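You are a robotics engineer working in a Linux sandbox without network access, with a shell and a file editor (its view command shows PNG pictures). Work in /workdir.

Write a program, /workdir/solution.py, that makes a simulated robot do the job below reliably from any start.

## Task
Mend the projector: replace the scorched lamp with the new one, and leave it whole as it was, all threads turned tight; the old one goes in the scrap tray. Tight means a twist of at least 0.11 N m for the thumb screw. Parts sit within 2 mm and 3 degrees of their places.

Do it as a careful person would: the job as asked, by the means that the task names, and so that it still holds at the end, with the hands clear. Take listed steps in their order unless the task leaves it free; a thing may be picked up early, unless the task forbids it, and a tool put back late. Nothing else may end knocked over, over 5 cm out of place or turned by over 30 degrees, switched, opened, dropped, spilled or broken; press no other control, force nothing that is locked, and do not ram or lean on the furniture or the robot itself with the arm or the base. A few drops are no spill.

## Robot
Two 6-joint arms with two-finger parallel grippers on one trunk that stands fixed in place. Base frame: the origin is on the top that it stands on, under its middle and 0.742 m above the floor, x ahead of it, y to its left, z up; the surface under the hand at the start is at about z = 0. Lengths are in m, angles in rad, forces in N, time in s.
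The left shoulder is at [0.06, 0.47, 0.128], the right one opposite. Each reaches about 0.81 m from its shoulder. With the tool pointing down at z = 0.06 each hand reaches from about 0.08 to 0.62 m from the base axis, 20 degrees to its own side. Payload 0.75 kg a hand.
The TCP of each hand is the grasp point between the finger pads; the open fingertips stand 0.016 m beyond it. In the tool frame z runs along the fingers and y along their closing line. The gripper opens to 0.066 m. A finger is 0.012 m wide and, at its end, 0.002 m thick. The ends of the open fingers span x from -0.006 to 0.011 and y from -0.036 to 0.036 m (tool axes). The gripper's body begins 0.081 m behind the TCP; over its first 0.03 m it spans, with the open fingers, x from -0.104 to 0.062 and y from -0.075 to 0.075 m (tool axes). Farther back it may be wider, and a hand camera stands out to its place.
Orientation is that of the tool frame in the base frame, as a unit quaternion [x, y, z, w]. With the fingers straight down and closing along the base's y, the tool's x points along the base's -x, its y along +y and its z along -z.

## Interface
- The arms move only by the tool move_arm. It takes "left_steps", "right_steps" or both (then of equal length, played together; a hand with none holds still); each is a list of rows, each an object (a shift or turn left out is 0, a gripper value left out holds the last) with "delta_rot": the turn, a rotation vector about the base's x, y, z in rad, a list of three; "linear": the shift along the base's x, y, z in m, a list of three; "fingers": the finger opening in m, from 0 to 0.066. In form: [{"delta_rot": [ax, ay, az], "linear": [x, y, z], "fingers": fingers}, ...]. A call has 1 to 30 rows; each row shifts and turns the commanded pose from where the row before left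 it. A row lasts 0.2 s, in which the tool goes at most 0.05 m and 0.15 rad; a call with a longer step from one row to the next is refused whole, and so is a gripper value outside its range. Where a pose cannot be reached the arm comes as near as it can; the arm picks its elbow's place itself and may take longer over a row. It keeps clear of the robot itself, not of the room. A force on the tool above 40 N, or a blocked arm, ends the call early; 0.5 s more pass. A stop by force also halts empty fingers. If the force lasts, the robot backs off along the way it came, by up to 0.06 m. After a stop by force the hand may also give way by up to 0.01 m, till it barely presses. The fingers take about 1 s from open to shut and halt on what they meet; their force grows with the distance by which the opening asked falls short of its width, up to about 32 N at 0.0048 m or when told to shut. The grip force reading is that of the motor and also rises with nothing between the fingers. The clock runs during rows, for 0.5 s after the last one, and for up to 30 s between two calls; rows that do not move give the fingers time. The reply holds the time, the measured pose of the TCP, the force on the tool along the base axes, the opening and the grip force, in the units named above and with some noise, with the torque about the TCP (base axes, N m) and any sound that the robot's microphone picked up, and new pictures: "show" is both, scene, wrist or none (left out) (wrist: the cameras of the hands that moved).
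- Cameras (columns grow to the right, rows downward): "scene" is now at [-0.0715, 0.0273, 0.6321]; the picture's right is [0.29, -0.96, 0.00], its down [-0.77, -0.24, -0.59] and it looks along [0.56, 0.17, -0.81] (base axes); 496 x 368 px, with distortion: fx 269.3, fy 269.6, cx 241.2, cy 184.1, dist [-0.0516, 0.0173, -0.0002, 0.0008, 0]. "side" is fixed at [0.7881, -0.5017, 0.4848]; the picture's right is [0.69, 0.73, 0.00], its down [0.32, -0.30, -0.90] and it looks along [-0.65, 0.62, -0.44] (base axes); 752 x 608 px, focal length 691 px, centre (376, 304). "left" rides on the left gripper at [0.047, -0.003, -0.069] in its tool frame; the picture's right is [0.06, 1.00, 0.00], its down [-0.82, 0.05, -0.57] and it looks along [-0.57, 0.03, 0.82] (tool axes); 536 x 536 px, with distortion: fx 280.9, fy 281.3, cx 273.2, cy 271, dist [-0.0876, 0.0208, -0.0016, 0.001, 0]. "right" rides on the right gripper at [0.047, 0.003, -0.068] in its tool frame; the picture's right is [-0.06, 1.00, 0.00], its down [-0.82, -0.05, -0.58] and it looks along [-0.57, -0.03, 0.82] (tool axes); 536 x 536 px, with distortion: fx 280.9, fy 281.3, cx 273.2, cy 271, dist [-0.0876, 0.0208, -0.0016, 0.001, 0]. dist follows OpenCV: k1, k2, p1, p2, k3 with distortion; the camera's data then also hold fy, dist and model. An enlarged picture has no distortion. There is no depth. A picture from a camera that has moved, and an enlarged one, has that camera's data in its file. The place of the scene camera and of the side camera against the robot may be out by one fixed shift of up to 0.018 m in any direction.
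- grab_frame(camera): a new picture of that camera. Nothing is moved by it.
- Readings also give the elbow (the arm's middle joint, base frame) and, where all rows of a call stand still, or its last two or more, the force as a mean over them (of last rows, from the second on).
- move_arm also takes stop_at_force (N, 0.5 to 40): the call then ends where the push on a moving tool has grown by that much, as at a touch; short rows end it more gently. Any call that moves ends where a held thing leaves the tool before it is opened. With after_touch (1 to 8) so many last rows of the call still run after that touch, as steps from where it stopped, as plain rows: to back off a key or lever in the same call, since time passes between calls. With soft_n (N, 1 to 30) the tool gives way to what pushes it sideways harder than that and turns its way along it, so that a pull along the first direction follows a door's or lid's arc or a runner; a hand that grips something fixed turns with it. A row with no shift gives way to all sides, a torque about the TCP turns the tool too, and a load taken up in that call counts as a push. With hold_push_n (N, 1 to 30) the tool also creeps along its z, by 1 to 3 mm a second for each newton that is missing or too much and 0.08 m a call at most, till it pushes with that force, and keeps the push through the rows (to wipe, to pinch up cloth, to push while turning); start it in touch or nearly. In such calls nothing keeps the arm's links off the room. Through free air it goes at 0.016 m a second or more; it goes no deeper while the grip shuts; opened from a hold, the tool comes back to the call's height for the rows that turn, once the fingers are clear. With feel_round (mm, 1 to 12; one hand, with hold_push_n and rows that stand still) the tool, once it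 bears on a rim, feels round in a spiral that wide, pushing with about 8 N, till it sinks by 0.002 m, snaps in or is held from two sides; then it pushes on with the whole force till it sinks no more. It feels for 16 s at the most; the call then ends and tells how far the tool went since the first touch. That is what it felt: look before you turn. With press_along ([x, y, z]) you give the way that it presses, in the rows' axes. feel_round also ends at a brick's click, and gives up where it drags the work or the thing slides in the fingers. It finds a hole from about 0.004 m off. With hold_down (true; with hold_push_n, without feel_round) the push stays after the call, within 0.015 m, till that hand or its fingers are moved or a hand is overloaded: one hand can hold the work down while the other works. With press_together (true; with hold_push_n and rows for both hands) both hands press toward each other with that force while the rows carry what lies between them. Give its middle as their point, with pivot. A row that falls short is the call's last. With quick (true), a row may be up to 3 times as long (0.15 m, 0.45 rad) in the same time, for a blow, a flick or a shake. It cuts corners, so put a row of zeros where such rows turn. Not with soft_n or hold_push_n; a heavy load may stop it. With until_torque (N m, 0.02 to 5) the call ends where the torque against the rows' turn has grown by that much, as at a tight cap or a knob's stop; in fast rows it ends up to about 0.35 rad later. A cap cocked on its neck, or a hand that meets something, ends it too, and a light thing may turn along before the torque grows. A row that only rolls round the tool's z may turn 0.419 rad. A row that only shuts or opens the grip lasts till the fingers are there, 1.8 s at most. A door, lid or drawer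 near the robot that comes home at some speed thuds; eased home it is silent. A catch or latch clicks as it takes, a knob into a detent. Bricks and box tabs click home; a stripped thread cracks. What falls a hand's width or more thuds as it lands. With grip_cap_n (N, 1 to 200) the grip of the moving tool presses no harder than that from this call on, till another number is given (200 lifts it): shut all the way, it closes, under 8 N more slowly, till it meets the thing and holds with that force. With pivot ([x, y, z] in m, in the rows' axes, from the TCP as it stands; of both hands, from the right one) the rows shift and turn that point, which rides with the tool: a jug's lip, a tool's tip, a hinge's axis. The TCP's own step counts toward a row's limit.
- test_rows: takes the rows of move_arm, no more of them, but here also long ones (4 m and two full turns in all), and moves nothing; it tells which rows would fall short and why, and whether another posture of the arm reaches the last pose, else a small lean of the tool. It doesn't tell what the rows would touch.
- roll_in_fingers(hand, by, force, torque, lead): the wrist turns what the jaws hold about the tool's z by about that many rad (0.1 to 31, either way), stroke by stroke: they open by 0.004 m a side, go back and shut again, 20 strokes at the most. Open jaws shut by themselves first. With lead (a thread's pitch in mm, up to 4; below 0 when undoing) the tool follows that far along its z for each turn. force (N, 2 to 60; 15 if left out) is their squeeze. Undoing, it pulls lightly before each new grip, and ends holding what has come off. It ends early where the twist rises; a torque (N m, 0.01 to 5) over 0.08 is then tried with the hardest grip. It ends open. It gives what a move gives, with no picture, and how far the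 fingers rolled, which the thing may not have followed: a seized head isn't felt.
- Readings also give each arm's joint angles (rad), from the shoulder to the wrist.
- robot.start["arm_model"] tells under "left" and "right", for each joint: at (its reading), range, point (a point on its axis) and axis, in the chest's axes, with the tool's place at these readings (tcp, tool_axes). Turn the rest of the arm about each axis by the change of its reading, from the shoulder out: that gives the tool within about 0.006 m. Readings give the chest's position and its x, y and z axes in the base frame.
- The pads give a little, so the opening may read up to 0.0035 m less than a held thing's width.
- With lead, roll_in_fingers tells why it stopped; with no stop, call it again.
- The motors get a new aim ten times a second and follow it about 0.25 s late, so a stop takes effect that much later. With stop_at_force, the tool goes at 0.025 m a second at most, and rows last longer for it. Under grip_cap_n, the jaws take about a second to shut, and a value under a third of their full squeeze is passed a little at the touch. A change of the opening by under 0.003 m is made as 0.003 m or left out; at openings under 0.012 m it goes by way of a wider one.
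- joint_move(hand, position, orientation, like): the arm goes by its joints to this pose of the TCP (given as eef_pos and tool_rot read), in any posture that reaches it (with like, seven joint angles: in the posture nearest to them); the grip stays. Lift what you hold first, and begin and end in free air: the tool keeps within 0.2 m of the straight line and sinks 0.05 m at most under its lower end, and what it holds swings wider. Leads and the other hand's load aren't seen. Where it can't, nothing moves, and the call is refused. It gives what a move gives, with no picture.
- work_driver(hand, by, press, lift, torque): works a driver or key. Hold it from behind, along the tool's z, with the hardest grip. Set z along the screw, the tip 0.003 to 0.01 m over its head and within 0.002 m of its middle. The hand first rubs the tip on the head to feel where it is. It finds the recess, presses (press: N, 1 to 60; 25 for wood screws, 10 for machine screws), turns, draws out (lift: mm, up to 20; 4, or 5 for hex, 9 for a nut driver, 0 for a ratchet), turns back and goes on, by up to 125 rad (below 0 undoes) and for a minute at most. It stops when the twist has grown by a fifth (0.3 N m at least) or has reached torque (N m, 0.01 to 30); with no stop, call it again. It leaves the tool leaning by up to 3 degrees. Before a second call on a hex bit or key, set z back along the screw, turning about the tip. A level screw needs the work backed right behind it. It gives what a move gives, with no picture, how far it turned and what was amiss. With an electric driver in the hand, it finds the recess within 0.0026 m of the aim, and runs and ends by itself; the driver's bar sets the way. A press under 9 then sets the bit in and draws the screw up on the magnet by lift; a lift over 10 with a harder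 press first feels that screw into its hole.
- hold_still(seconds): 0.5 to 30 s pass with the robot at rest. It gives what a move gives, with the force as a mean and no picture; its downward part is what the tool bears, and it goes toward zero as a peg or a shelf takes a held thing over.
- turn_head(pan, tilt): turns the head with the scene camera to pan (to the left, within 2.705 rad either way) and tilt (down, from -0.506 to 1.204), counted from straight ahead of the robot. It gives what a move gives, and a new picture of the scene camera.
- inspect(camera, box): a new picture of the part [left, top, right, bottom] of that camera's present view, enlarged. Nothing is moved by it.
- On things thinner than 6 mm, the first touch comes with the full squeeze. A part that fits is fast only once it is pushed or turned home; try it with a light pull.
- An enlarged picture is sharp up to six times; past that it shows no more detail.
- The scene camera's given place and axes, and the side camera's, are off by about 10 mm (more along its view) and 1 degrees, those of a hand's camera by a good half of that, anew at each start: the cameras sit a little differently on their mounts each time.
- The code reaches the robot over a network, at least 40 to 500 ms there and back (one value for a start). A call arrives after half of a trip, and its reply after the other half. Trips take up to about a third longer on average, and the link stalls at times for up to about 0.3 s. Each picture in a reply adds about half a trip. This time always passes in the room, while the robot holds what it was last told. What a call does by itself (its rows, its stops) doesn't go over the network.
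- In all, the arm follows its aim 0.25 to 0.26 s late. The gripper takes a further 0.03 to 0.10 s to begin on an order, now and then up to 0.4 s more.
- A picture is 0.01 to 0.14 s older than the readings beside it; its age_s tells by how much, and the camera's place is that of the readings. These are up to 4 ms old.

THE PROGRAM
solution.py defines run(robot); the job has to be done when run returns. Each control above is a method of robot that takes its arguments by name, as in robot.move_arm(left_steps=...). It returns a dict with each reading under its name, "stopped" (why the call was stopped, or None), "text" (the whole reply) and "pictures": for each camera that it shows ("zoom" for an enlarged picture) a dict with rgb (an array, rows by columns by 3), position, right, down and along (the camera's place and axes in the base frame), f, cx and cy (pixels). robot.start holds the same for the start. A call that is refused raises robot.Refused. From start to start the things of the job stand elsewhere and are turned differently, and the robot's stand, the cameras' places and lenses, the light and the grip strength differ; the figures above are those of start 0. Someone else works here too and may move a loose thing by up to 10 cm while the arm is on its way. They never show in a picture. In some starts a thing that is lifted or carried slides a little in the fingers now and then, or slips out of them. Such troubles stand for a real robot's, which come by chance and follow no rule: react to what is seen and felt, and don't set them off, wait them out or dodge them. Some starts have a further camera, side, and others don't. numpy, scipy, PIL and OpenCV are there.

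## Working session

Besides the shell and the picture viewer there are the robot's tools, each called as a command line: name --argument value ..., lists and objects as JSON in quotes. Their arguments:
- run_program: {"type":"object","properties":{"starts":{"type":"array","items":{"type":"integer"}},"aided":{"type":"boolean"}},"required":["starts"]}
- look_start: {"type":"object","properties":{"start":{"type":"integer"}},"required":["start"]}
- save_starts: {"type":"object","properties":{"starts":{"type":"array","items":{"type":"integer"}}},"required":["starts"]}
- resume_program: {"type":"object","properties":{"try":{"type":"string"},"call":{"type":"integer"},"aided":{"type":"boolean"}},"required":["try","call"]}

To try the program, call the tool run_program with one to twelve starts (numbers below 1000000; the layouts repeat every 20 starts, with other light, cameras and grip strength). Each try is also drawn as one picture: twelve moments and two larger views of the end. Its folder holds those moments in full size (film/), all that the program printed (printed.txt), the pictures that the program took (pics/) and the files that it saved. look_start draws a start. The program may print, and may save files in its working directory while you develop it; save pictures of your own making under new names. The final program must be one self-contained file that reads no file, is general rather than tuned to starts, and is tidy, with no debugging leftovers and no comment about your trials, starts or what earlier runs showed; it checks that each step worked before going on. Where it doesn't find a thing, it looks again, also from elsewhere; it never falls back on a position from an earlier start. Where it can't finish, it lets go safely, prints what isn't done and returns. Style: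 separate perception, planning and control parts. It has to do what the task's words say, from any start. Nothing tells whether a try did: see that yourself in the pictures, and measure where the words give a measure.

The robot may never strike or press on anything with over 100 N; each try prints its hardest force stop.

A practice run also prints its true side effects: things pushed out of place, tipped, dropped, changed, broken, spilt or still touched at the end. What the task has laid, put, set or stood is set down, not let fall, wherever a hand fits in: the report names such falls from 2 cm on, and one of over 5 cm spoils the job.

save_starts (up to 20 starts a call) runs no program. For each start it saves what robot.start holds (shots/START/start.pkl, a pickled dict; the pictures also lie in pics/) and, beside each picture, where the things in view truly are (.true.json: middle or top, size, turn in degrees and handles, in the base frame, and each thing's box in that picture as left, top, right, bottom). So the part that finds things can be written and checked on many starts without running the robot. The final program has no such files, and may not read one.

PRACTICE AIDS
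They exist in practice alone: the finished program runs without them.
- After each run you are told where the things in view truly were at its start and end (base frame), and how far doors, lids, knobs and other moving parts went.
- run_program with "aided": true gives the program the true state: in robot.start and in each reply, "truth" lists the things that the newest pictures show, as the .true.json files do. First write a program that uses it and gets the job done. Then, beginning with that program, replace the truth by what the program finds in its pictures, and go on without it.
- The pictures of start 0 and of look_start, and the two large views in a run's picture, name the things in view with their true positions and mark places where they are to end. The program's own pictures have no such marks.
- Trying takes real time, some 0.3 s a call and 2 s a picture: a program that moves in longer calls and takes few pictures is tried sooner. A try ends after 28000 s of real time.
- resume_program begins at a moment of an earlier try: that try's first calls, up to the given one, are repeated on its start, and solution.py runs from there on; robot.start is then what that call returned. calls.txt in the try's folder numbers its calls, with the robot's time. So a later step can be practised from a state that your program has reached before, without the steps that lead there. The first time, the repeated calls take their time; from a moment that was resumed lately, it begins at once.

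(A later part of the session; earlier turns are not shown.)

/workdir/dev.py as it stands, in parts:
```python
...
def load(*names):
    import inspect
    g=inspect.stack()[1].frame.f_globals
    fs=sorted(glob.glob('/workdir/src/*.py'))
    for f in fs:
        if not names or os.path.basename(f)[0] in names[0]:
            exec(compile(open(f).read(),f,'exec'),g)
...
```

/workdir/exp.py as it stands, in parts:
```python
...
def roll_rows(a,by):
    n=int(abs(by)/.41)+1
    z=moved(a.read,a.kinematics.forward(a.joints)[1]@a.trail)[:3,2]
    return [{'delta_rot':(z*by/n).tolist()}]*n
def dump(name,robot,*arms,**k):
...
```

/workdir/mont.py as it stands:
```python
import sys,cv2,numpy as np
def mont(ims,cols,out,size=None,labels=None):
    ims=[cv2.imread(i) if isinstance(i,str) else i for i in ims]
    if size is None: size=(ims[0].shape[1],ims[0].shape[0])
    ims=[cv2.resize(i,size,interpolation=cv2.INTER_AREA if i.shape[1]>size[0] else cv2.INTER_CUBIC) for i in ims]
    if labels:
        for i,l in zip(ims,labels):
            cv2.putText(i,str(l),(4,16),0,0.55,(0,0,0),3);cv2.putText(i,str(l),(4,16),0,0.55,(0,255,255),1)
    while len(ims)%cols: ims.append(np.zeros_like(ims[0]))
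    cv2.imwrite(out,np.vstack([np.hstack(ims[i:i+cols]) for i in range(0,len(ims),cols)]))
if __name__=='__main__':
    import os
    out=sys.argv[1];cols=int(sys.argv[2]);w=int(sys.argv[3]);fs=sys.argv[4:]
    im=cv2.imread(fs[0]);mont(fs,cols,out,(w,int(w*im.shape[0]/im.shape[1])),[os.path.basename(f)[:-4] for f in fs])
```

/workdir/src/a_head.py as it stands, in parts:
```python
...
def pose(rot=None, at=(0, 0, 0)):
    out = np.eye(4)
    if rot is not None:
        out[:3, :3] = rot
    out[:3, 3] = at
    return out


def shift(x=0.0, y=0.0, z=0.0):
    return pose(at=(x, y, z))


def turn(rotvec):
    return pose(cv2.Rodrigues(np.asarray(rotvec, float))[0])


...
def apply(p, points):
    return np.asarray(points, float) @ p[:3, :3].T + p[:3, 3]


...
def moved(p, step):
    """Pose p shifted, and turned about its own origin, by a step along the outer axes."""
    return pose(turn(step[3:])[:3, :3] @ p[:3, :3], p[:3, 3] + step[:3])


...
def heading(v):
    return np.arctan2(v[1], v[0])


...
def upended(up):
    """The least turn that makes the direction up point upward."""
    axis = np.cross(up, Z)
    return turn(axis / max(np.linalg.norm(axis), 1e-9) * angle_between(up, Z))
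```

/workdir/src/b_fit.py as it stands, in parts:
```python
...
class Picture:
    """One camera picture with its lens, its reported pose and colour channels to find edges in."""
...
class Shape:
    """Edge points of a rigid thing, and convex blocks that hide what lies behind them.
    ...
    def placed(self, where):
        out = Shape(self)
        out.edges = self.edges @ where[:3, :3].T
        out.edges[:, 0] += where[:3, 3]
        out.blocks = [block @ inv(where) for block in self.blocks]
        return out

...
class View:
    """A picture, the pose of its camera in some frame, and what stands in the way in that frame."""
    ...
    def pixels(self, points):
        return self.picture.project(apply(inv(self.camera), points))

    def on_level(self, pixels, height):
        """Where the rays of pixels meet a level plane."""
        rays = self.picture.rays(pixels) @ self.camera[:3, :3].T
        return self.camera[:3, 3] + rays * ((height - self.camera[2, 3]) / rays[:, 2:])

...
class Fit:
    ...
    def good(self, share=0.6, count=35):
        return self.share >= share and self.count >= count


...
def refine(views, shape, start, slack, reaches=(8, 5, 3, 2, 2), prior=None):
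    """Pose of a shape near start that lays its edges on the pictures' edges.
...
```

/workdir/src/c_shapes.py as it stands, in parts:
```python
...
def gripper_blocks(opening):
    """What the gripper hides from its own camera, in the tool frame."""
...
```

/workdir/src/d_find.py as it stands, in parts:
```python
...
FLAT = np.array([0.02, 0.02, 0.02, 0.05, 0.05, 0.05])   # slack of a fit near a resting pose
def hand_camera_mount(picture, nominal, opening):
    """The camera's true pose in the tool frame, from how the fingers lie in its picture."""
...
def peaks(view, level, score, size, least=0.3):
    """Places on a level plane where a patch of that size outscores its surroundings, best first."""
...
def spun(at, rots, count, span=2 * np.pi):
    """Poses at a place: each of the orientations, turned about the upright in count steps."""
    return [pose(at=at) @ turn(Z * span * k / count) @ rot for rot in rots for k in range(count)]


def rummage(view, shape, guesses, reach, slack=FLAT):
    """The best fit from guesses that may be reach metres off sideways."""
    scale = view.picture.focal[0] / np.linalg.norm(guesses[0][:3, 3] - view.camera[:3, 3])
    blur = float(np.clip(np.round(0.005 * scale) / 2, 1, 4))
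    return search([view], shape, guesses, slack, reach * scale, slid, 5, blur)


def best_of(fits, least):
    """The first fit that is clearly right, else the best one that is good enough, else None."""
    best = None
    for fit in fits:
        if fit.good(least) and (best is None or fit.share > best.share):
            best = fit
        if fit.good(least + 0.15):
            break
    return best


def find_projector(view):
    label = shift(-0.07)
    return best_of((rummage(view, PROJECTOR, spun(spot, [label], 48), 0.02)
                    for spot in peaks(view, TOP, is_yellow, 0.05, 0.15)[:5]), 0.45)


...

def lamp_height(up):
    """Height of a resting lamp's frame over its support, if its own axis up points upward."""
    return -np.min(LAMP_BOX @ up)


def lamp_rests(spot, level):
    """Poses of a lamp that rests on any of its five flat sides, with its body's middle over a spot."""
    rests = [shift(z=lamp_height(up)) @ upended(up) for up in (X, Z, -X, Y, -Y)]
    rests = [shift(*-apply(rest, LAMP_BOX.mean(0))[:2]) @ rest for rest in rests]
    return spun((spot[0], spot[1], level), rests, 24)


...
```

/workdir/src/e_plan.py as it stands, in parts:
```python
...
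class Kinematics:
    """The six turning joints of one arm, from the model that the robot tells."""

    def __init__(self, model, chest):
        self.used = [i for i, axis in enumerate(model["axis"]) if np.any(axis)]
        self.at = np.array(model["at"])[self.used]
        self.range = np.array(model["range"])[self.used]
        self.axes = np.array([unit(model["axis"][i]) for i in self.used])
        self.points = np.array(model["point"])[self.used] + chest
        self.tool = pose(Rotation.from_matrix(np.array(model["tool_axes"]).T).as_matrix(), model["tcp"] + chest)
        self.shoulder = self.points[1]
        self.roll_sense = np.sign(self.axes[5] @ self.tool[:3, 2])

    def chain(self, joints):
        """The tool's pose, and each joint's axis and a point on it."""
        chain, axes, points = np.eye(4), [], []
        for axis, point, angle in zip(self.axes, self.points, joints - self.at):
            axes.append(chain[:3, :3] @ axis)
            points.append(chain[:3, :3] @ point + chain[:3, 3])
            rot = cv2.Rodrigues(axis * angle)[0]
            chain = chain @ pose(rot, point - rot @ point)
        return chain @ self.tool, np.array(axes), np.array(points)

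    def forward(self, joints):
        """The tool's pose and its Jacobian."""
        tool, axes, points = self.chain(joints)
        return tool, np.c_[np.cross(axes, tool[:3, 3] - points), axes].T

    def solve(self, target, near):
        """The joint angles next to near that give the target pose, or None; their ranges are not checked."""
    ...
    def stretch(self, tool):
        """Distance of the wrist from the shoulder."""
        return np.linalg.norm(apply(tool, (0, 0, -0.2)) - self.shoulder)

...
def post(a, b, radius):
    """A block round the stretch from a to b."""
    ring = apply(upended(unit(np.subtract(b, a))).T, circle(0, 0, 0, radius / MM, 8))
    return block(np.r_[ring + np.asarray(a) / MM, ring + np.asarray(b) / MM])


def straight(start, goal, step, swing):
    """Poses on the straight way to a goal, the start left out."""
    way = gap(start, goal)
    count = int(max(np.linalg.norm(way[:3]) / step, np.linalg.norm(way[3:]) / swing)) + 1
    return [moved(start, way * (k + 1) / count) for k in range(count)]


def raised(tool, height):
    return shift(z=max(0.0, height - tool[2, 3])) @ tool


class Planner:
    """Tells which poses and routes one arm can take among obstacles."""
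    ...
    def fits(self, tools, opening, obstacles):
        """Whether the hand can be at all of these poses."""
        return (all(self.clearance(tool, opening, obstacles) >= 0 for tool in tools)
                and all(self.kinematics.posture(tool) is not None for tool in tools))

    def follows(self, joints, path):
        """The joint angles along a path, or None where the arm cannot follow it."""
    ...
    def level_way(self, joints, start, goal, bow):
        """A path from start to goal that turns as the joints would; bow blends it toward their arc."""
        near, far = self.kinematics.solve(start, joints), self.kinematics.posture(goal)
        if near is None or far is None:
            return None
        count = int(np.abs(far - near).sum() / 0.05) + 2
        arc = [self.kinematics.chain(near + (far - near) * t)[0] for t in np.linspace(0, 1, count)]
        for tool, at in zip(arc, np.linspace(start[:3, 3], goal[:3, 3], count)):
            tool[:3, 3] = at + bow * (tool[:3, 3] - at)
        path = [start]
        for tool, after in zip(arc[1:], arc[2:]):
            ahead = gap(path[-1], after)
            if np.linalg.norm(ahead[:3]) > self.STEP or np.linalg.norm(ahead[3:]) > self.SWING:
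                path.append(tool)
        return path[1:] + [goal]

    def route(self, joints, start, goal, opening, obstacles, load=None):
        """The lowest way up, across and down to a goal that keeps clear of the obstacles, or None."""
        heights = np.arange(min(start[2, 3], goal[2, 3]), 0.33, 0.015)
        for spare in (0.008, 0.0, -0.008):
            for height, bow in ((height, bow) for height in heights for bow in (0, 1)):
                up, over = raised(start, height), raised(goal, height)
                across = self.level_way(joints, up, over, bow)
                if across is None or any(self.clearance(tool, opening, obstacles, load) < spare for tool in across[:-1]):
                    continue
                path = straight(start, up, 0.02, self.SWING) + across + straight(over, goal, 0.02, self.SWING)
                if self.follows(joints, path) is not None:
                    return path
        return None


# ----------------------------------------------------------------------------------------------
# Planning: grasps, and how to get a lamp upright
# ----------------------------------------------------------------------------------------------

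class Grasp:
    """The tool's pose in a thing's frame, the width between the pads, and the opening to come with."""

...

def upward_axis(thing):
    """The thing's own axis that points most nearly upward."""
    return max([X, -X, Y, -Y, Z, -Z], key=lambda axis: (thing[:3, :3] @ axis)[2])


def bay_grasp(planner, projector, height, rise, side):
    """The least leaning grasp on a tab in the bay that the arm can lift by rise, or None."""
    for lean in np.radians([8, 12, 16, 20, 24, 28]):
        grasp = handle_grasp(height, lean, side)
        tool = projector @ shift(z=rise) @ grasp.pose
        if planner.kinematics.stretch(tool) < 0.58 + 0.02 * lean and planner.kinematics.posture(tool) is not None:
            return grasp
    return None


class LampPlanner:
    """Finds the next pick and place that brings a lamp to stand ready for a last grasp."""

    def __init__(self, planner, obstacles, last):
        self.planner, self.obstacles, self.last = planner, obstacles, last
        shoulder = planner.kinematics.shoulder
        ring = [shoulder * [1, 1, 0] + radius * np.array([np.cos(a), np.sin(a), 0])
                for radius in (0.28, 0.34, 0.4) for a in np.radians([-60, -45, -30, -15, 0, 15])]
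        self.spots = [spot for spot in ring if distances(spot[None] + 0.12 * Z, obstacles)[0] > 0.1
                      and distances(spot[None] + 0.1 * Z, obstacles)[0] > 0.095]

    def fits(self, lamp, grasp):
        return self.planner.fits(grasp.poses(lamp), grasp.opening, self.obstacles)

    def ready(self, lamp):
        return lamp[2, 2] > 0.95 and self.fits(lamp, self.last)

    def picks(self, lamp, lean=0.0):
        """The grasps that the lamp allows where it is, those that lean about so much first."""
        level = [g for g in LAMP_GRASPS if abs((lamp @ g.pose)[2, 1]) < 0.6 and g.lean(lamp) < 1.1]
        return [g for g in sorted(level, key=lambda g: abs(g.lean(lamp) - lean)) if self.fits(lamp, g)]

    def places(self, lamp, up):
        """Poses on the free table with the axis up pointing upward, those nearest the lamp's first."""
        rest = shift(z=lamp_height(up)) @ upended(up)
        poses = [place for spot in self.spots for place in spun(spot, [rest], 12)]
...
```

```bash
cd /workdir && for r in 004_start17 004_start3 005_start3 009_start3; do echo == $r; grep -v "^   *[0-9]* " runs/$r/printed.txt | head -40 | cut -c1-200; done; cat runs/009_start3/calls.txt | sed -n '195,240p' | cut -c1-160
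```

```text
== 004_start17
== 004_start3
== 005_start3
  locate right 0.92 625 [-1.7 -2.9 -1.6] [1.1 2.5 2.8] in P [ -0.7 -60.1  73.5] [ 2.4  2.7 62.8]
True 5 [ 0.5  0.  -1.3] [0.2 0.2 0.4]
  locate right 0.95 626 [ 0.1 -0.3 -0.6] [-0.4  0.  -0.2] in P [ -0.4 -56.3  50.8] [-0.6  0.1 59.5]
True 1 [ 0.2 -0.5 -1.1] [-0.2 -0.1 -0.5]
  locate right 0.93 601 [ 0.1 -0.3  0.1] [-0.1 -0.  -0.2] in P [ -0.1 -55.8  41.1] [ 0.2 -0.  60.3]
True 1
  locate right 0.92 582 [ 0.4 -0.  -0.1] [-0.  -0.1 -0.1] in P [  0.4 -55.7  24.9] [ 0.2 -0.2 59.7]
  locate right 0.92 475 [-0.2  0.1  0.1] [-0.1  0.  -0.1] in P [  0.1 -55.8  23.5] [-0.2 -0.1 59.7]
0.0205 [ 1.22   0.323  1.454 -0.047  1.361  0.227]
0.0651 [ 1.223  0.328  1.438 -0.054  1.384 -1.963] [-1.1 -4.4  1.8]
  locate right 0.97 358 [ 0.2 -0.   0.8] [-0.4  0.2  0.1] in P [ -0.3 -56.1  26.9] [   0.    -1.9 -174.4]
0.0526 [ 1.223  0.33   1.435 -0.054  1.388 -2.78 ] [-1.8 -2.9 -1.1]
  locate right 0.97 378 [-0.   0.2 -0.1] [0.1 0.1 0. ] in P [ -0.  -55.8  27.3] [  -0.8   -1.6 -127.6]
0.0658 [ 1.222  0.333  1.422 -0.054  1.395  0.377] [-0.9 -1.6 -1.2]
  locate right 0.96 669 [-0.4 -0.4 -0.8] [ 0.4 -0.3 -0. ] in P [  0.8 -54.7  28.7] [-0.9  0.1 51.3]
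0.066 [ 1.22   0.33   1.426 -0.052  1.388  0.393] [-0.4 -2.4 -2.2]
  locate right 0.98 682 [ 0.1 -0.  -0. ] [-0. -0.  0.] in P [  1.4 -54.1  29.1] [-0.6 -0.2 50.3]
0.0658 [ 1.225  0.332  1.442 -0.059  1.382 -2.552] [-0.1 -1.8 -0.5]
  locate right 0.97 383 [0.5 0.4 0.9] [-0.5  0.3  0. ] in P [ -0.6 -56.1  24.6] [  -0.4   -2.2 -140.4]
  locate right 0.98 417 [-0.3  0.1 -0.2] [0.  0.  0.1] in P [  0.3 -54.1  34.5] [  -0.1   -1.8 -140.5]
== 009_start3
  locate left 0.22 5 [-10.2  -4.3 -22. ] [ 4.3 -3.7  6.5] in P [-53.8 162.7  10.7] [   5.7    2.9 -128. ]
[ 2.9 -7.3 -0.5] [-0.0103 -0.0043 -0.0143]
[ 1.5 -4.2  2.1] [-0.0109 -0.0029 -0.0255]
(array([ 0.8, -0.5, -0.5]), array([-0.3, -0.1,  0.3])) [-3.7 -8.3 -1.2]
0.0114 [ -3.5 -10.5   0.2] 33.0
[ -3.2 -10.3  -3.7] [ 0.1 -0.2 -0.5] [-0.5 -0.2  0.5] 0.0114 []
[-3.3 -7.8 -8.4] [ 0.2 -0.2 -0.6] [-0.7 -0.1  0.5] 0.0114 []
[-0.9 -5.8 -5.6] [ 0.  -0.2  2.6] [-1.1  0.   0.4] 0.0114 ['pop']
[-2.2 -4.7 -5.4] [0.  0.5 5.7] [-1.1  0.   0.4] 0.0114 []
[-1.4 -4.  -5.5] [0.3 0.4 7.8] [-1.2  0.2  0.4] 0.0114 []
[-1.6 -2.3 -5.7] [ 0.4  0.5 10.9] [-1.4  0.2  0.4] 0.0114 []
[ 0.6 -2.1 -5.4] [ 0.3  0.7 13.1] [-1.5  0.3  0.5] 0.0114 []
[-0.2 -1.6 -6.7] [ 0.5  1.  17. ] [-1.6  0.3  0.5] 0.0114 []
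[ 0.5 -0.6 -6.8] [ 0.5  0.8 19.5] [-1.7  0.3  0.5] 0.0114 []
[-0.2 -0.6 -6.8] [ 0.6  0.9 22.5] [-2.   0.4  0.6] 0.0114 []
[ 0.1 -0.4 -7.1] [ 0.1 -0.4 57.4] [-0.1 -0.5 -0.2]
[ 0.  -2.1 -6.3] [-1.7  2.7 94.3] [ 0.2 -0.7  0.1]
  locate right 0.7 92 [-4.7  7.   0.5] [-2.2 -1.3 -2. ] in P [ -2.7 -89.3  94.3] [ 5.3 -7.8 87.8]
[1.4 2.5 1.9] [ 0.6 -0.  70.9] [-0.1 -0.3 -0.1]
[0.3 2.  2.1] [-0.1 -0.2 51.9] [ 0.1  0.1 -0.2]
[-0.1  0.4  0.9] [-0.1 -1.1 30.4] [0.7 0.3 0.6]
[ 0.2 -0.8 -0.4] [ 0.5  0.  13.5] [-0.4 -0.  -0.7]
[1.3 1.9 2.1] [ 0.3  0.  10.8] [-0.5 -0.1 -0.7] 0.0114 []
[0.  0.  2.7] [0.3 0.3 7.4] [-0.7 -0.1 -0.5] 0.0114 []
[1.  1.4 1.7] [0.4 0.3 2.9] [-0.7 -0.1 -0.6] 0.0114 []
[1.5 2.1 5.8] [ 0.4  0.3 -0.1] [-0.5 -0.1 -0.6] 0.0114 []
[ 1.1  0.1 13.2] [ 0.5  0.4 -0.3] [-0.4 -0.2 -0.4] 0.0114 []
[ 1.1 -0.5 15.8] [ 0.5  0.4 -0.3] [ 0.1 -0.3 -0.4] 0.0114 []
[-0.8 -3.9 19.4] [-0.2 -0.2 -1.2] [ 0.3 -0.4 -0.4] 0.0114 ['snap']
[-2.2 -7.3 24.3] [-0.2 -0.2 -1.2] [ 0.6 -0.5 -0.4] 0.0114 []
[ -4.3 -13.5  29. ] [-0.3 -0.2 -1.2] [ 0.7 -0.5 -0.4] 0.0114 []
[ -4.6 -14.5  30.8] [-0.2  0.7 -2.2] [ 1.  -0.6 -0.3] 0.0117 []
[ -4.6 -13.1  31.2] [-0.4  1.7 -3.9] [ 1.4 -0.6 -0.3] 0.0117 []
[ -4.9 -15.   37. ] [-0.7  2.2 -4.6] [ 1.6 -0.7 -0.3] 0.0114 []
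t: 361.5
left_eef_pos: [0.3443, 0.4449, 0.29]
left_tool_rot: [0.043, 0.996, -0.003, -0.074]
left_wrist_force: [-5.6, 0.4, -4.1]
left_torque: [-0.11, -0.19, -0.01]
left_grip_width: 0.0299
195 321.1 s grab_frame
196 321.4 s inspect
197 323.7 s move_arm
198 324.8 s move_arm
199 325.9 s move_arm
200 326.9 s move_arm
201 328.0 s move_arm
202 329.1 s move_arm
203 330.1 s move_arm
204 331.2 s move_arm
205 331.3 s grab_frame
206 332.5 s move_arm
207 333.6 s move_arm
208 334.6 s move_arm
209 335.7 s move_arm
210 336.8 s move_arm
211 337.8 s move_arm
212 338.9 s move_arm
213 339.9 s move_arm
214 341.8 s move_arm
215 341.9 s grab_frame
216 344.2 s move_arm
217 344.3 s grab_frame
218 346.5 s move_arm
219 346.7 s grab_frame
220 348.4 s move_arm
221 348.6 s grab_frame
222 349.8 s move_arm
223 350.9 s move_arm
224 351.9 s move_arm
225 353.0 s move_arm
226 354.0 s move_arm
227 355.1 s move_arm
228 356.1 s move_arm
229 357.2 s move_arm
230 358.3 s move_arm
231 359.3 s move_arm
232 360.4 s move_arm
233 361.5 s move_arm
234 361.6 s grab_frame
235 362.8 s move_arm
236 363.8 s move_arm
237 365.3 s move_arm
238 368.9 s move_arm
239 369.1 s grab_frame
```

```bash
cd /workdir && python3 - <<'E'
from dev import *
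s=pickle.load(open('shots/0/start.pkl','rb'))
print([k for k in s]);print(s['arm_model']['left']);print({k:(v if k!='rgb' else v.shape) for k,v in s['pictures']['scene'].items()})
for n in ['loose','open','back','cov','t1']:
    d=pickle.load(open(f'st_{n}.pkl','rb')) if False else None
E
grep -h -i -E "snap|pop|left the tool|reach" runs/*/printed.txt | cut -c1-420 | head
```

```text
['stopped', 'text', 't', 'left_eef_pos', 'left_tool_rot', 'left_wrist_force', 'left_torque', 'left_grip_width', 'left_grasp_force', 'left_joint angles', 'left_elbow', 'right_eef_pos', 'right_tool_rot', 'right_wrist_force', 'right_torque', 'right_grip_width', 'right_grasp_force', 'right_joint angles', 'right_elbow', 'chest position', 'chest axes', 'head pan, tilt', 'pictures', 'arm_model']
{'at': [0.46461, 0.011, 0.00017, 1.44443, -0.0014, 1.70047, 0.46059], 'range': [[-3.05433, 3.05433], [-1.81514, 1.22173], [0.0, 0.0], [0.03491, 3.10669], [-3.05433, 3.05433], [-1.8326, 2.19911], [-3.05433, 3.05433]], 'point': [[0.06, 0.47, -0.048], [0.06, 0.47, 0.0], [0.06, 0.47, 0.0], [0.1162, 0.4418, 0.2994], [0.2938, 0.3528, 0.3224], [0.3826, 0.3083, 0.3339], [0.3813, 0.3091, 0.2292]], 'axis': [[0.0, 0.0, -1.0], [0.4481, 0.894, 0.0], [0.0, 0.0, 0.0], [0.4481, 0.894, 0.0], [-0.888, 0.4452, -0.1152], [0.448, 0.894, 0.0013], [0.0121, -0.0075, 0.9999]], 'slides': [False, False, False, False, False, False, False], 'tcp': [0.3802, 0.3098, 0.1342], 'tool_axes': [[-0.9999, 0.0031, 0.0113], [0.0032, 1.0, 0.0075], [-0.0113, 0.0075, -0.9999]]}
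{'position': array([-0.0715,  0.0273,  0.6321]), 'right': array([ 0.2948, -0.9556,  0.    ]), 'down': array([-0.7732, -0.2385, -0.5876]), 'along': array([ 0.5615,  0.1732, -0.8092]), 'f': 269.3, 'cx': 241.2, 'cy': 184.1, 'fy': 269.6, 'dist': array([-0.0516,  0.0173, -0.0002,  0.0008,  0.    ]), 'model': 'radial', 'age_s': 0.03, 'rgb': (368, 496, 3)}
{'stopped': None, 'text': 'right hand would fall short: row 2, 3 (row 2: the arm is stretched; short by 0.091 m and 0.0 rad; no clear posture reaches the last pose from here)', 'right hand would fall short': 'row 2, 3 (row 2: the arm is stretched; short by 0.091 m and 0.0 rad; no clear posture reaches the last pose from here)', 'truth': [{'name': 'lamp cover', 'centre': [0.221, -0.002, 0.115], 'size': [0.138, 0.084, 
[-0.9 -5.8 -5.6] [ 0.  -0.2  2.6] [-1.1  0.   0.4] 0.0114 ['pop']
[-0.8 -3.9 19.4] [-0.2 -0.2 -1.2] [ 0.3 -0.4 -0.4] 0.0114 ['snap']
    250 move_arm {} {'stopped': 'stopped in row 7 (left hand): the held thing left the tool; the commanded pose is now the measured one', 't': 385.7, 'stopped in row 7 (left hand)': 'the held thing left the tool; the commanded pose is now the measured one'}
```

```bash
cd /workdir && cp -r src old/src_ctx3 && python3 - <<'E'
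s=open('src/e_plan.py').read()
s=s.replace('''    """The six turning joints of one arm, from the model that the robot tells."""

    def __init__(self, model, chest):
''','''    """The six turning joints of one arm, from the model that the robot tells."""

    def __init__(self, model, chest):
        self.bias = np.zeros(6)       # the tool's true pose less the one that the joints give
''')
s=s.replace('''        """The tool's pose, and each joint's axis and a point on it."""''','''        """The tool's pose without the bias, and each joint's axis and a point on it."""''')
s=s.replace('''        """The tool's pose and its Jacobian."""
        tool, axes, points = self.chain(joints)
        return tool, np.c_''','''        """The tool's true pose and its Jacobian."""
        tool, axes, points = self.chain(joints)
        return moved(tool, self.bias), np.c_''')
s=s.replace('''        return np.linalg.norm(apply(tool, (0, 0, -0.2)) - self.shoulder)''','''        return np.linalg.norm(apply(moved(tool, -self.bias), (0, 0, -0.2)) - self.shoulder)''')
s=s.replace('''arc = [self.kinematics.chain(near + (far - near) * t)[0]''','''arc = [self.kinematics.forward(near + (far - near) * t)[0]''')
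s=s.replace('''                path = straight(start, up, 0.02, self.SWING) + across + straight(over, goal, 0.02, self.SWING)
''','''                path = straight(start, up, 0.015, 1) + [up] + across + [over] + straight(over, goal, 0.015, 1)
''')
s=s.replace('''for spare in (0.008, 0.0, -0.008):''','''for spare in (0.012, 0.004, -0.004):''')
s=s.replace('''                if self.follows(joints, path) is not None:
                    return path
        return None
''','''                if self.follows(joints, path) is not None:
                    return path
        return None

    def lookout(self, point, opening, obstacles):
        """A pose from which the hand's camera sees a point from above, or None."""
        outward = pose(at=point) @ turn(Z * heading(point - self.kinematics.shoulder))
        poses = (outward @ turn(Y * (np.pi - lean)) @ shift(z=-back)
                 for back in (0.1, 0.14) for lean in np.radians([0, 15, -15, 30, 45]))
        return next((tool for tool in poses if self.fits([raised(tool, tool[2, 3] + 0.02), tool], opening, obstacles)), None)
''')
open('src/e_plan.py','w').write(s)

s=open('src/d_find.py').read()
s=s.replace('''def best_of(fits, least):''','''def track(view, shape, where, reach, slack=FLAT):
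    """The fit of a thing that is expected within reach of a pose."""
    near = refine([view], shape, where, slack)
    if near.good(0.8):
        return near
    guesses = [moved(where, np.r_[0, 0, rise, 0, 0, yaw]) for rise in (0, -0.008, 0.008) for yaw in (0, -0.1, 0.1)]
    return max(near, rummage(view, shape, guesses, reach, slack), key=lambda fit: fit.share * np.sqrt(fit.count))


def best_of(fits, least):''')
open('src/d_find.py','w').write(s)
E
cat > tlamp.py <<'E'
from dev import *
import time
load('abcde')
for k in range(20):
    s=pickle.load(open(f'shots/{k}/start.pkl','rb'))
    out=[]
    for h in('left','right'):
        p=Picture(s['pictures'][h]);read=pose(Rotation.from_quat(s[h+'_tool_rot']).as_matrix(),s[h+'_eef_pos']);nom=inv(read)@p.reported;t0=time.time()
        m,f=hand_camera_mount(p,nom,s[h+'_grip_width']);g=gap(nom,m)
        out+=[round(f.share,2),int(f.count),(g[:3]*1e3).round(1),np.degrees(g[3:]).round(1),round(time.time()-t0,1)]
    print(k,*out)
E
python3 tlamp.py
```

```text
0 0.81 146 [-9.9 -4.8  7.8] [-0.3  0.2 -0.3] 0.2 0.97 182 [ 7.1  4.7 -8.4] [ 0.4 -0.3 -0.1] 0.2
1 0.79 148 [  5.3  -5.  -13. ] [ 0.4 -0.  -0.2] 0.2 0.89 167 [ 7.1 -2.9 -5.8] [0.  0.6 0.4] 0.2
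2 0.67 124 [-3.4  2.3  8.9] [0.6 0.5 0.1] 0.2 0.91 170 [ 2.7 -1.1  0.4] [-0.   0.2  0.8] 0.2
3 0.9 168 [ 2.6  4.2 -4.2] [-0.4  0.5 -0.4] 0.2 0.95 177 [  8.8   0.5 -14.6] [0.4 0.4 0.4] 0.2
4 0.82 154 [ 5.9  1.3 -3.8] [-0.4 -0.4  0.3] 0.2 0.94 163 [-7.1  0.1 14.1] [0.1 0.1 0.1] 0.2
5 0.95 179 [ 4.1 -4.7 -3.4] [ 0.4 -0.  -0.1] 0.2 0.96 179 [-5.6  2.9  5.8] [ 0.9 -0.  -0. ] 0.2
6 0.92 172 [-9.8 -2.   2.2] [-0.4  0.2 -0.1] 0.2 0.89 167 [-0.4  0.7 -0.4] [ 0.1  0.1 -0. ] 0.2
7 0.94 177 [-6.2  5.2 -2.7] [-0.8  0.4  0. ] 0.2 0.89 168 [ 4.5  0.2 -1.2] [0.4 0.5 0.6] 0.2
8 0.79 143 [-8.5  4.4  6.6] [-0.1  0.3 -0.2] 0.2 0.99 184 [-3.4 -3.3  4.9] [-0.1  0.6  0.1] 0.2
9 0.95 178 [ 1.2  7.3 -0.1] [-0.2 -0.1 -0.9] 0.2 0.96 179 [ 1.5  4.3 -7.4] [ 0.4  0.2 -0.8] 0.2
10 0.77 144 [-0.9 -2.3  0.3] [ 0.3  0.1 -0.3] 0.2 0.94 176 [ 2.5 -4.9 -0.7] [0.3 0.2 0.1] 0.2
11 0.89 167 [-6.3 -1.6  0. ] [ 0.4 -0.4 -0.2] 0.2 0.9 168 [ 0.3  1.5 -1. ] [-0.2 -0.   0.4] 0.2
12 0.85 159 [-7.3 -2.5 -6.6] [ 0.2 -0.2 -0.2] 0.2 0.88 165 [ 4.6  1.6 -5. ] [-0.2  0.2  0.2] 0.2
13 0.78 146 [-1.2 -0.2 -3.2] [-0.3  0.1  0.6] 0.2 0.97 181 [-1.7  5.6 -5.3] [0.1 0.5 0.1] 0.2
14 0.85 159 [ 6.6 -4.4 -5.8] [-0.7 -0.1  0.3] 0.2 0.97 182 [  7.9   4.1 -14.2] [0.5 0.2 0.1] 0.2
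15 0.98 184 [0.6 0.9 0.4] [-0.8  0.4 -0.5] 0.2 0.91 171 [-0.8  5.4 -7.3] [-0.2  0.2 -0.2] 0.2
16 0.9 160 [-4.2 -2.4 11.4] [ 0.3  0.8 -0. ] 0.2 0.9 169 [ 1.7 -3.  -0.6] [0.4 0.1 0. ] 0.2
17 0.86 161 [ 2.3 -4.1 -6. ] [-0.   0.2 -0.5] 0.2 0.67 123 [ 1.  -2.9  9.5] [0.5 0.4 0.6] 0.2
18 0.89 167 [ 2.  -0.9  1.4] [-0.9 -0.3 -0.2] 0.2 0.77 145 [  6.2   3.8 -12.6] [ 0.4 -0.2  0.1] 0.2
19 0.96 180 [-0.9 -4.   0.6] [ 0.4  0.6 -0. ] 0.2 0.95 178 [ 2.3 -2.6  0. ] [-0.1  0.2  0.2] 0.2
```

```bash
cd /workdir && cat > src/f_arm.py <<'E'


# ----------------------------------------------------------------------------------------------
# Control: the arms and the head
# ----------------------------------------------------------------------------------------------

class Trouble(Exception):
    """A step did not work."""


class Arm:
    """One soft arm with its hand and camera. Poses given and returned are true ones, as far as known."""

    STICKING = np.array([2.5, 11, 7, 3, 4, 4]) * 1e-3         # how far each joint trails its command
    STIFFNESS = np.array([150, 345, 365, 60, 120, 10.0])      # N m per rad
    ROUGH, FINE = (1.5 * MM, 2.5 * MM, 0.03), (0.6 * MM, 1.5 * MM, 0.012)     # misses sideways, in height, in turn

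    def __init__(self, robot, name):
        self.robot, self.name = robot, name
        self.kinematics = Kinematics(robot.start["arm_model"][name], np.array(robot.start["chest position"]))
        self.planner = Planner(self.kinematics)
        self.side = np.sign(self.kinematics.shoulder[1])
        self.trail = np.zeros(6)      # commanded joint angles less read ones
        self.load = None
        self.heard = ""
        self.take(robot.start)
        picture = Picture(robot.start["pictures"][name])
        self.mount = self.nominal_mount = inv(self.read) @ picture.reported
        self.mount_share = 0.0
        self.calibrate(picture)

    def take(self, reply):
        """Keep the readings of a reply."""
        name = self.name
        self.read = pose(Rotation.from_quat(reply[name + "_tool_rot"]).as_matrix(), reply[name + "_eef_pos"])
        self.joints = np.array(reply[name + "_joint angles"])[self.kinematics.used]
        self.opening = reply[name + "_grip_width"]
        self.twist = -np.array(reply[name + "_torque"]) @ self.read[:3, 2]
        self.heard += reply["text"]

    @property
    def pose(self):
        return moved(self.read, self.kinematics.bias)

    def links(self):
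        """Blocks round the upper arm, the forearm and the hand."""
        points = self.kinematics.chain(self.joints)[2]
        palm = Shape(box(-104, 62, -45, 45, -150, -81), box(-45, 45, -75, 75, -120, -81), box(-15, 15, -45, 45, -81, 16))
        return Shape(post(points[1], points[2], 0.04), post(points[2], points[4], 0.035),
                     post(points[4], points[5], 0.04), palm.placed(self.pose))

    def picture(self):
        return Picture(self.robot.grab_frame(camera=self.name)["pictures"][self.name])

    def view(self, picture, obstacles):
        return View(picture, self.pose @ self.mount, Shape(obstacles, gripper_blocks(self.opening).placed(self.pose)))

    def calibrate(self, picture):
        """Measure how the camera sits on the empty hand, if the fingers show better than before."""
        mount, fit = hand_camera_mount(picture, self.nominal_mount, self.opening)
        if fit.share > self.mount_share:
            self.mount, self.mount_share = mount, fit.share

    def trust(self, seen, rest):
        """Correct the bias by a thing seen at one pose that has the height and orientation of another.

        Gives the thing's pose after that; an unlikely correction is left out.
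        """
        offset = inv(self.pose) @ seen
        true = pose(rest[:3, :3] @ offset[:3, :3].T, self.read[:3, 3])
        bias = gap(self.read, shift(z=rest[2, 3] - (true @ offset)[2, 3]) @ true)
        if abs(bias[2]) < 0.02 and np.linalg.norm(bias[3:]) < 0.17:
            self.kinematics.bias = bias
        return self.pose @ offset

    def send(self, rows, **options):
        """Play rows; tells whether they all ran."""
        for k in range(0, len(rows), 30):
            reply = self.robot.move_arm(**{self.name + "_steps": rows[k:k + 30]}, **options)
            self.take(reply)
            if reply["stopped"]:
                self.trail = np.zeros(6)
            if self.load is not None and ("left the tool" in reply["text"] or self.opening < 0.004):
                lost = self.let_load_be()
                raise Trouble(f"the {lost.name} slipped from the fingers")
            if reply["stopped"] or "out of reach" in reply["text"]:
                return False
        return True

    def let_load_be(self):
        thing, self.load = self.load, None
        thing.put(thing.pose)
        return thing

    def command(self, aims, touching, **options):
        """Lead the command through joint angles. In touch with something, all that it stays ahead is kept in mind."""
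        start = self.kinematics.solve(self.pose, self.joints)
        tools = [self.kinematics.chain(joints)[0] for joints in [start + self.trail] + aims]
        rows = []
        for before, after in zip(tools, tools[1:]):
            way = gap(before, after)
            count = int(max(np.linalg.norm(way[:3]) / 0.045, np.linalg.norm(way[3:]) / 0.14)) + 1
            rows += [{"linear": (way[:3] / count).tolist(), "delta_rot": (way[3:] / count).tolist()}] * count
        if not self.send(rows + [{}], **options):
            self.trail = np.zeros(6)
            return False
        end = self.kinematics.solve(self.pose, self.joints)
        self.trail = aims[-1] - end
        if not touching:
            dragged = (np.abs(end - start) > 0.0015) & ((end - start) * self.trail > 0)
            self.trail = np.where(dragged, np.sign(self.trail) * self.STICKING, self.slack())
        return True

    def slack(self):
        """The part of the trail that the joints' friction explains."""
        return np.clip(self.trail, -self.STICKING, self.STICKING)

    def follow(self, path, touching=False):
        """Go along a path of poses, with each joint's command ahead of it by its sticking."""
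        track = self.planner.follows(self.kinematics.solve(self.pose, self.joints), path)
        if track is None:
            raise Trouble(f"the {self.name} arm cannot reach {np.round(path[-1][:3, 3], 2)}")
        rest, trail, aims = track[0], self.slack(), []
        for joints in track[1:]:
            going = np.abs(joints - rest) > 0.0012
            trail = np.where(going, np.sign(joints - rest) * self.STICKING, trail)
            rest = np.where(going, joints, rest)
            aims.append(joints + trail)
        if not self.command(aims, touching):
            raise Trouble(f"the {self.name} arm was stopped on its way")

    def move(self, target, step=0.012, touching=False):
        self.follow(straight(self.pose, target, step, 0.1), touching)

    def travel(self, goal, obstacles):
        """Go to a pose round the obstacles."""
        load = None if self.load is None else apply(self.load.local, self.load.points)
        path = self.planner.route(self.joints, self.pose, goal, self.opening, obstacles, load)
        if path is None:
            raise Trouble(f"the {self.name} arm has no free way to {np.round(goal[:3, 3], 2)}")
        self.follow(path)

    def miss(self, target, focus=(0, 0, 0)):
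        """How far a point of the tool is from its target sideways and in height, and the tool in turn."""
        miss = gap(self.pose @ pose(at=focus), target @ pose(at=focus))
        return np.array([np.hypot(*miss[:2]), abs(miss[2]), np.linalg.norm(miss[3:])])

    def settle(self, target, within, focus=(0, 0, 0)):
        """Go to a pose in free air till the miss is within bounds."""
        for _ in range(7):
            if np.all(self.miss(target, focus) < within):
                return
            self.move(target)
        if np.any(self.miss(target, focus) > 3 * np.array(within)):
            raise Trouble(f"the {self.name} hand does not get to its place")

    def push(self, force):
        """Bear on what the hand holds with about this force; tells whether nothing stopped it."""
        joints = self.kinematics.solve(self.pose, self.joints)
        torques = self.kinematics.forward(joints)[1][:3].T @ force
        lead = torques / self.STIFFNESS
        lead += np.clip(8 * lead, -self.STICKING, self.STICKING)
        return self.command([joints + self.trail + (lead - self.trail) * part for part in (0.5, 1)], True)

    def ease(self):
        """Take the pressure off."""
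        if np.abs(self.trail - self.slack()).max() > 0.002:
            self.command([self.kinematics.solve(self.pose, self.joints) + self.slack()], False)
        self.trail = self.slack()

    def touch_down(self, expected, beyond=0.016):
        """Lower the load to about a pose and on till it rests; tells whether it does."""
        for depth in np.arange(0.002, beyond, 0.003):
            target = shift(z=-depth) @ expected
            self.move(target, 0.005, touching=True)
            if self.pose[2, 3] - target[2, 3] > 0.003:
                self.ease()
                return True
        self.ease()
        return False

    def roll_rows(self, angle):
        """Rows that turn the wrist's last joint alone."""
        count = int(abs(angle) / 0.41) + 1
        axis = self.kinematics.chain(self.kinematics.solve(self.pose, self.joints) + self.trail)[0][:3, 2]
        return [{"delta_rot": (axis * angle / count).tolist()}] * count

    def roll(self, angle, **options):
        """Turn about the tool's z; tells whether nothing stopped it."""
        ran = self.send(self.roll_rows(angle), **options)
        self.trail[5] = ran * np.sign(angle) * self.kinematics.roll_sense * self.STICKING[5]
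        return ran

    def room_to_roll(self, sense):
        """How far the wrist can still turn about the tool's z in that sense."""
        return 2.85 - sense * self.kinematics.roll_sense * self.joints[5]

    def open(self, opening):
        if self.load is not None:
            self.let_load_be()
        if abs(self.opening - opening) > 0.003:
            self.send([{"fingers": opening}])

    def close(self, width, squeeze=200):
        """Shut the fingers on something of that width."""
        self.send([{"fingers": 0.0}], grip_cap_n=squeeze)
        if not -0.0045 < self.opening - width < 0.003:
            raise Trouble(f"the {self.name} hand holds {self.opening / MM:.0f} mm instead of {width / MM:.0f} mm")


class Head:
    """The head with the scene camera."""

    GLANCES = [(0.15, 1.1), (0.8, 1.15), (-0.6, 1.15), (0.3, 0.8)]

    def __init__(self, robot):
        self.robot = robot

    def views(self, obstacles):
        for pan, tilt in self.GLANCES:
            picture = Picture(self.robot.turn_head(pan=pan, tilt=tilt)["pictures"]["scene"])
            yield View(picture, picture.reported, obstacles)

    def zoom(self, view, point, radius):
        """An enlarged view round a point of the present one."""
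        size = np.array([view.picture.width, view.picture.height])
        half = radius * view.picture.focal[0] / np.linalg.norm(point - view.camera[:3, 3]) * size / size[1]
        middle = np.clip(view.pixels(point), half, size - half)
        reply = self.robot.inspect(camera="scene", box=np.r_[middle - half, middle + half].astype(int).tolist())
        picture = Picture(reply["pictures"]["zoom"])
        return View(picture, picture.reported, view.obstacles)
E
python3 - <<'E'
s=open('/workdir/src/d_find.py').read()
i=s.index('def find_projector');j=s.index('def lamp_height')
s=s[:i]+s[j:]
s+='''

def upward_axis(thing):
    """The thing's own axis that points most nearly upward."""
    return max([X, -X, Y, -Y, Z, -Z], key=lambda axis: (thing[:3, :3] @ axis)[2])


def levelled(where, height):
    """A pose with its small tilt taken out, at that height."""
    rot = upended(where[:3, :3] @ upward_axis(where))[:3, :3] @ where[:3, :3]
    return pose(rot, np.r_[where[:2, 3], height])


def grounded(view, where, height):
    """A pose seen from afar, levelled and moved along its line of sight to that height."""
    return pose(levelled(where, height)[:3, :3], view.on_level(view.pixels(where[:3, 3]), height)[0])


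def over_case(projector, point, margin=0.0):
    """Whether a point lies over the projector."""
    x, y, _ = apply(inv(projector), point) / MM
    return CASE[0] - margin / MM < x < CASE[1] + margin / MM and CASE[2] - margin / MM < y < CASE[3] + margin / MM


def spots_on_supports(view, projector, rise, score, size):
    """Likely places of a thing of that height on the projector or the table, at the height of the support."""
    on_top = [spot for spot in peaks(view, TOP + rise, score, size, 0.15) if over_case(projector, spot, 0.02)]
    on_table = [spot for spot in peaks(view, rise, score, size, 0.15) if not over_case(projector, spot, -0.02)]
    return [spot - rise * Z for spot in on_table[:5] + on_top[:3]]


def find_projector(view):
    """The projector's pose in a view, or None."""
    fit = best_of((rummage(view, PROJECTOR, spun(spot, [shift(-0.07)], 48), 0.02)
                   for spot in peaks(view, TOP, is_yellow, 0.05, 0.15)[:5]), 0.45)
    return fit and grounded(view, fit.pose, TOP)


def find_tray(view):
    """The tray's pose in a view, or None."""
    fit = best_of((rummage(view, TRAY, spun(spot * [1, 1, 0], [np.eye(4)], 18, np.pi), 0.05)
                   for spot in peaks(view, 0.015, is_red, 0.12, 0.15)[:3]), 0.45)
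    return fit and grounded(view, fit.pose, 0.0)


def find_cover(view, closer, projector):
    """The cover's pose in a view, or None; closer gives a better view round a point."""
    fit = best_of((rummage(closer(view, spot, 0.11), COVER, spun(spot + LIP * Z, [np.eye(4)], 24, np.pi), 0.04)
                   for spot in spots_on_supports(view, projector, LIP, is_bluish, 0.09)), 0.45)
    return fit and grounded(view, fit.pose, LIP + TOP * (fit.pose[2, 3] > TOP / 2))


def find_lamp(view, closer, projector, shape):
    """A lamp's pose in a view, or None; closer gives a better view round a point."""
    fit = best_of((rummage(closer(view, spot + 0.035 * Z, 0.085), shape, lamp_rests(spot, spot[2]), 0.035)
                   for spot in spots_on_supports(view, projector, 0.035, is_dark, 0.07)), 0.45)
    if fit is None:
        return None
    height = lamp_height(upward_axis(fit.pose))
    return grounded(view, fit.pose, height + TOP * (fit.pose[2, 3] - height > TOP / 2))
'''
open('/workdir/src/d_find.py','w').write(s)
s=open('/workdir/src/e_plan.py').read()
i=s.index('def upward_axis');j=s.index('def bay_grasp')
s=s[:i]+s[j:]
open('/workdir/src/e_plan.py','w').write(s)
E
```

```text
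(no output)
```

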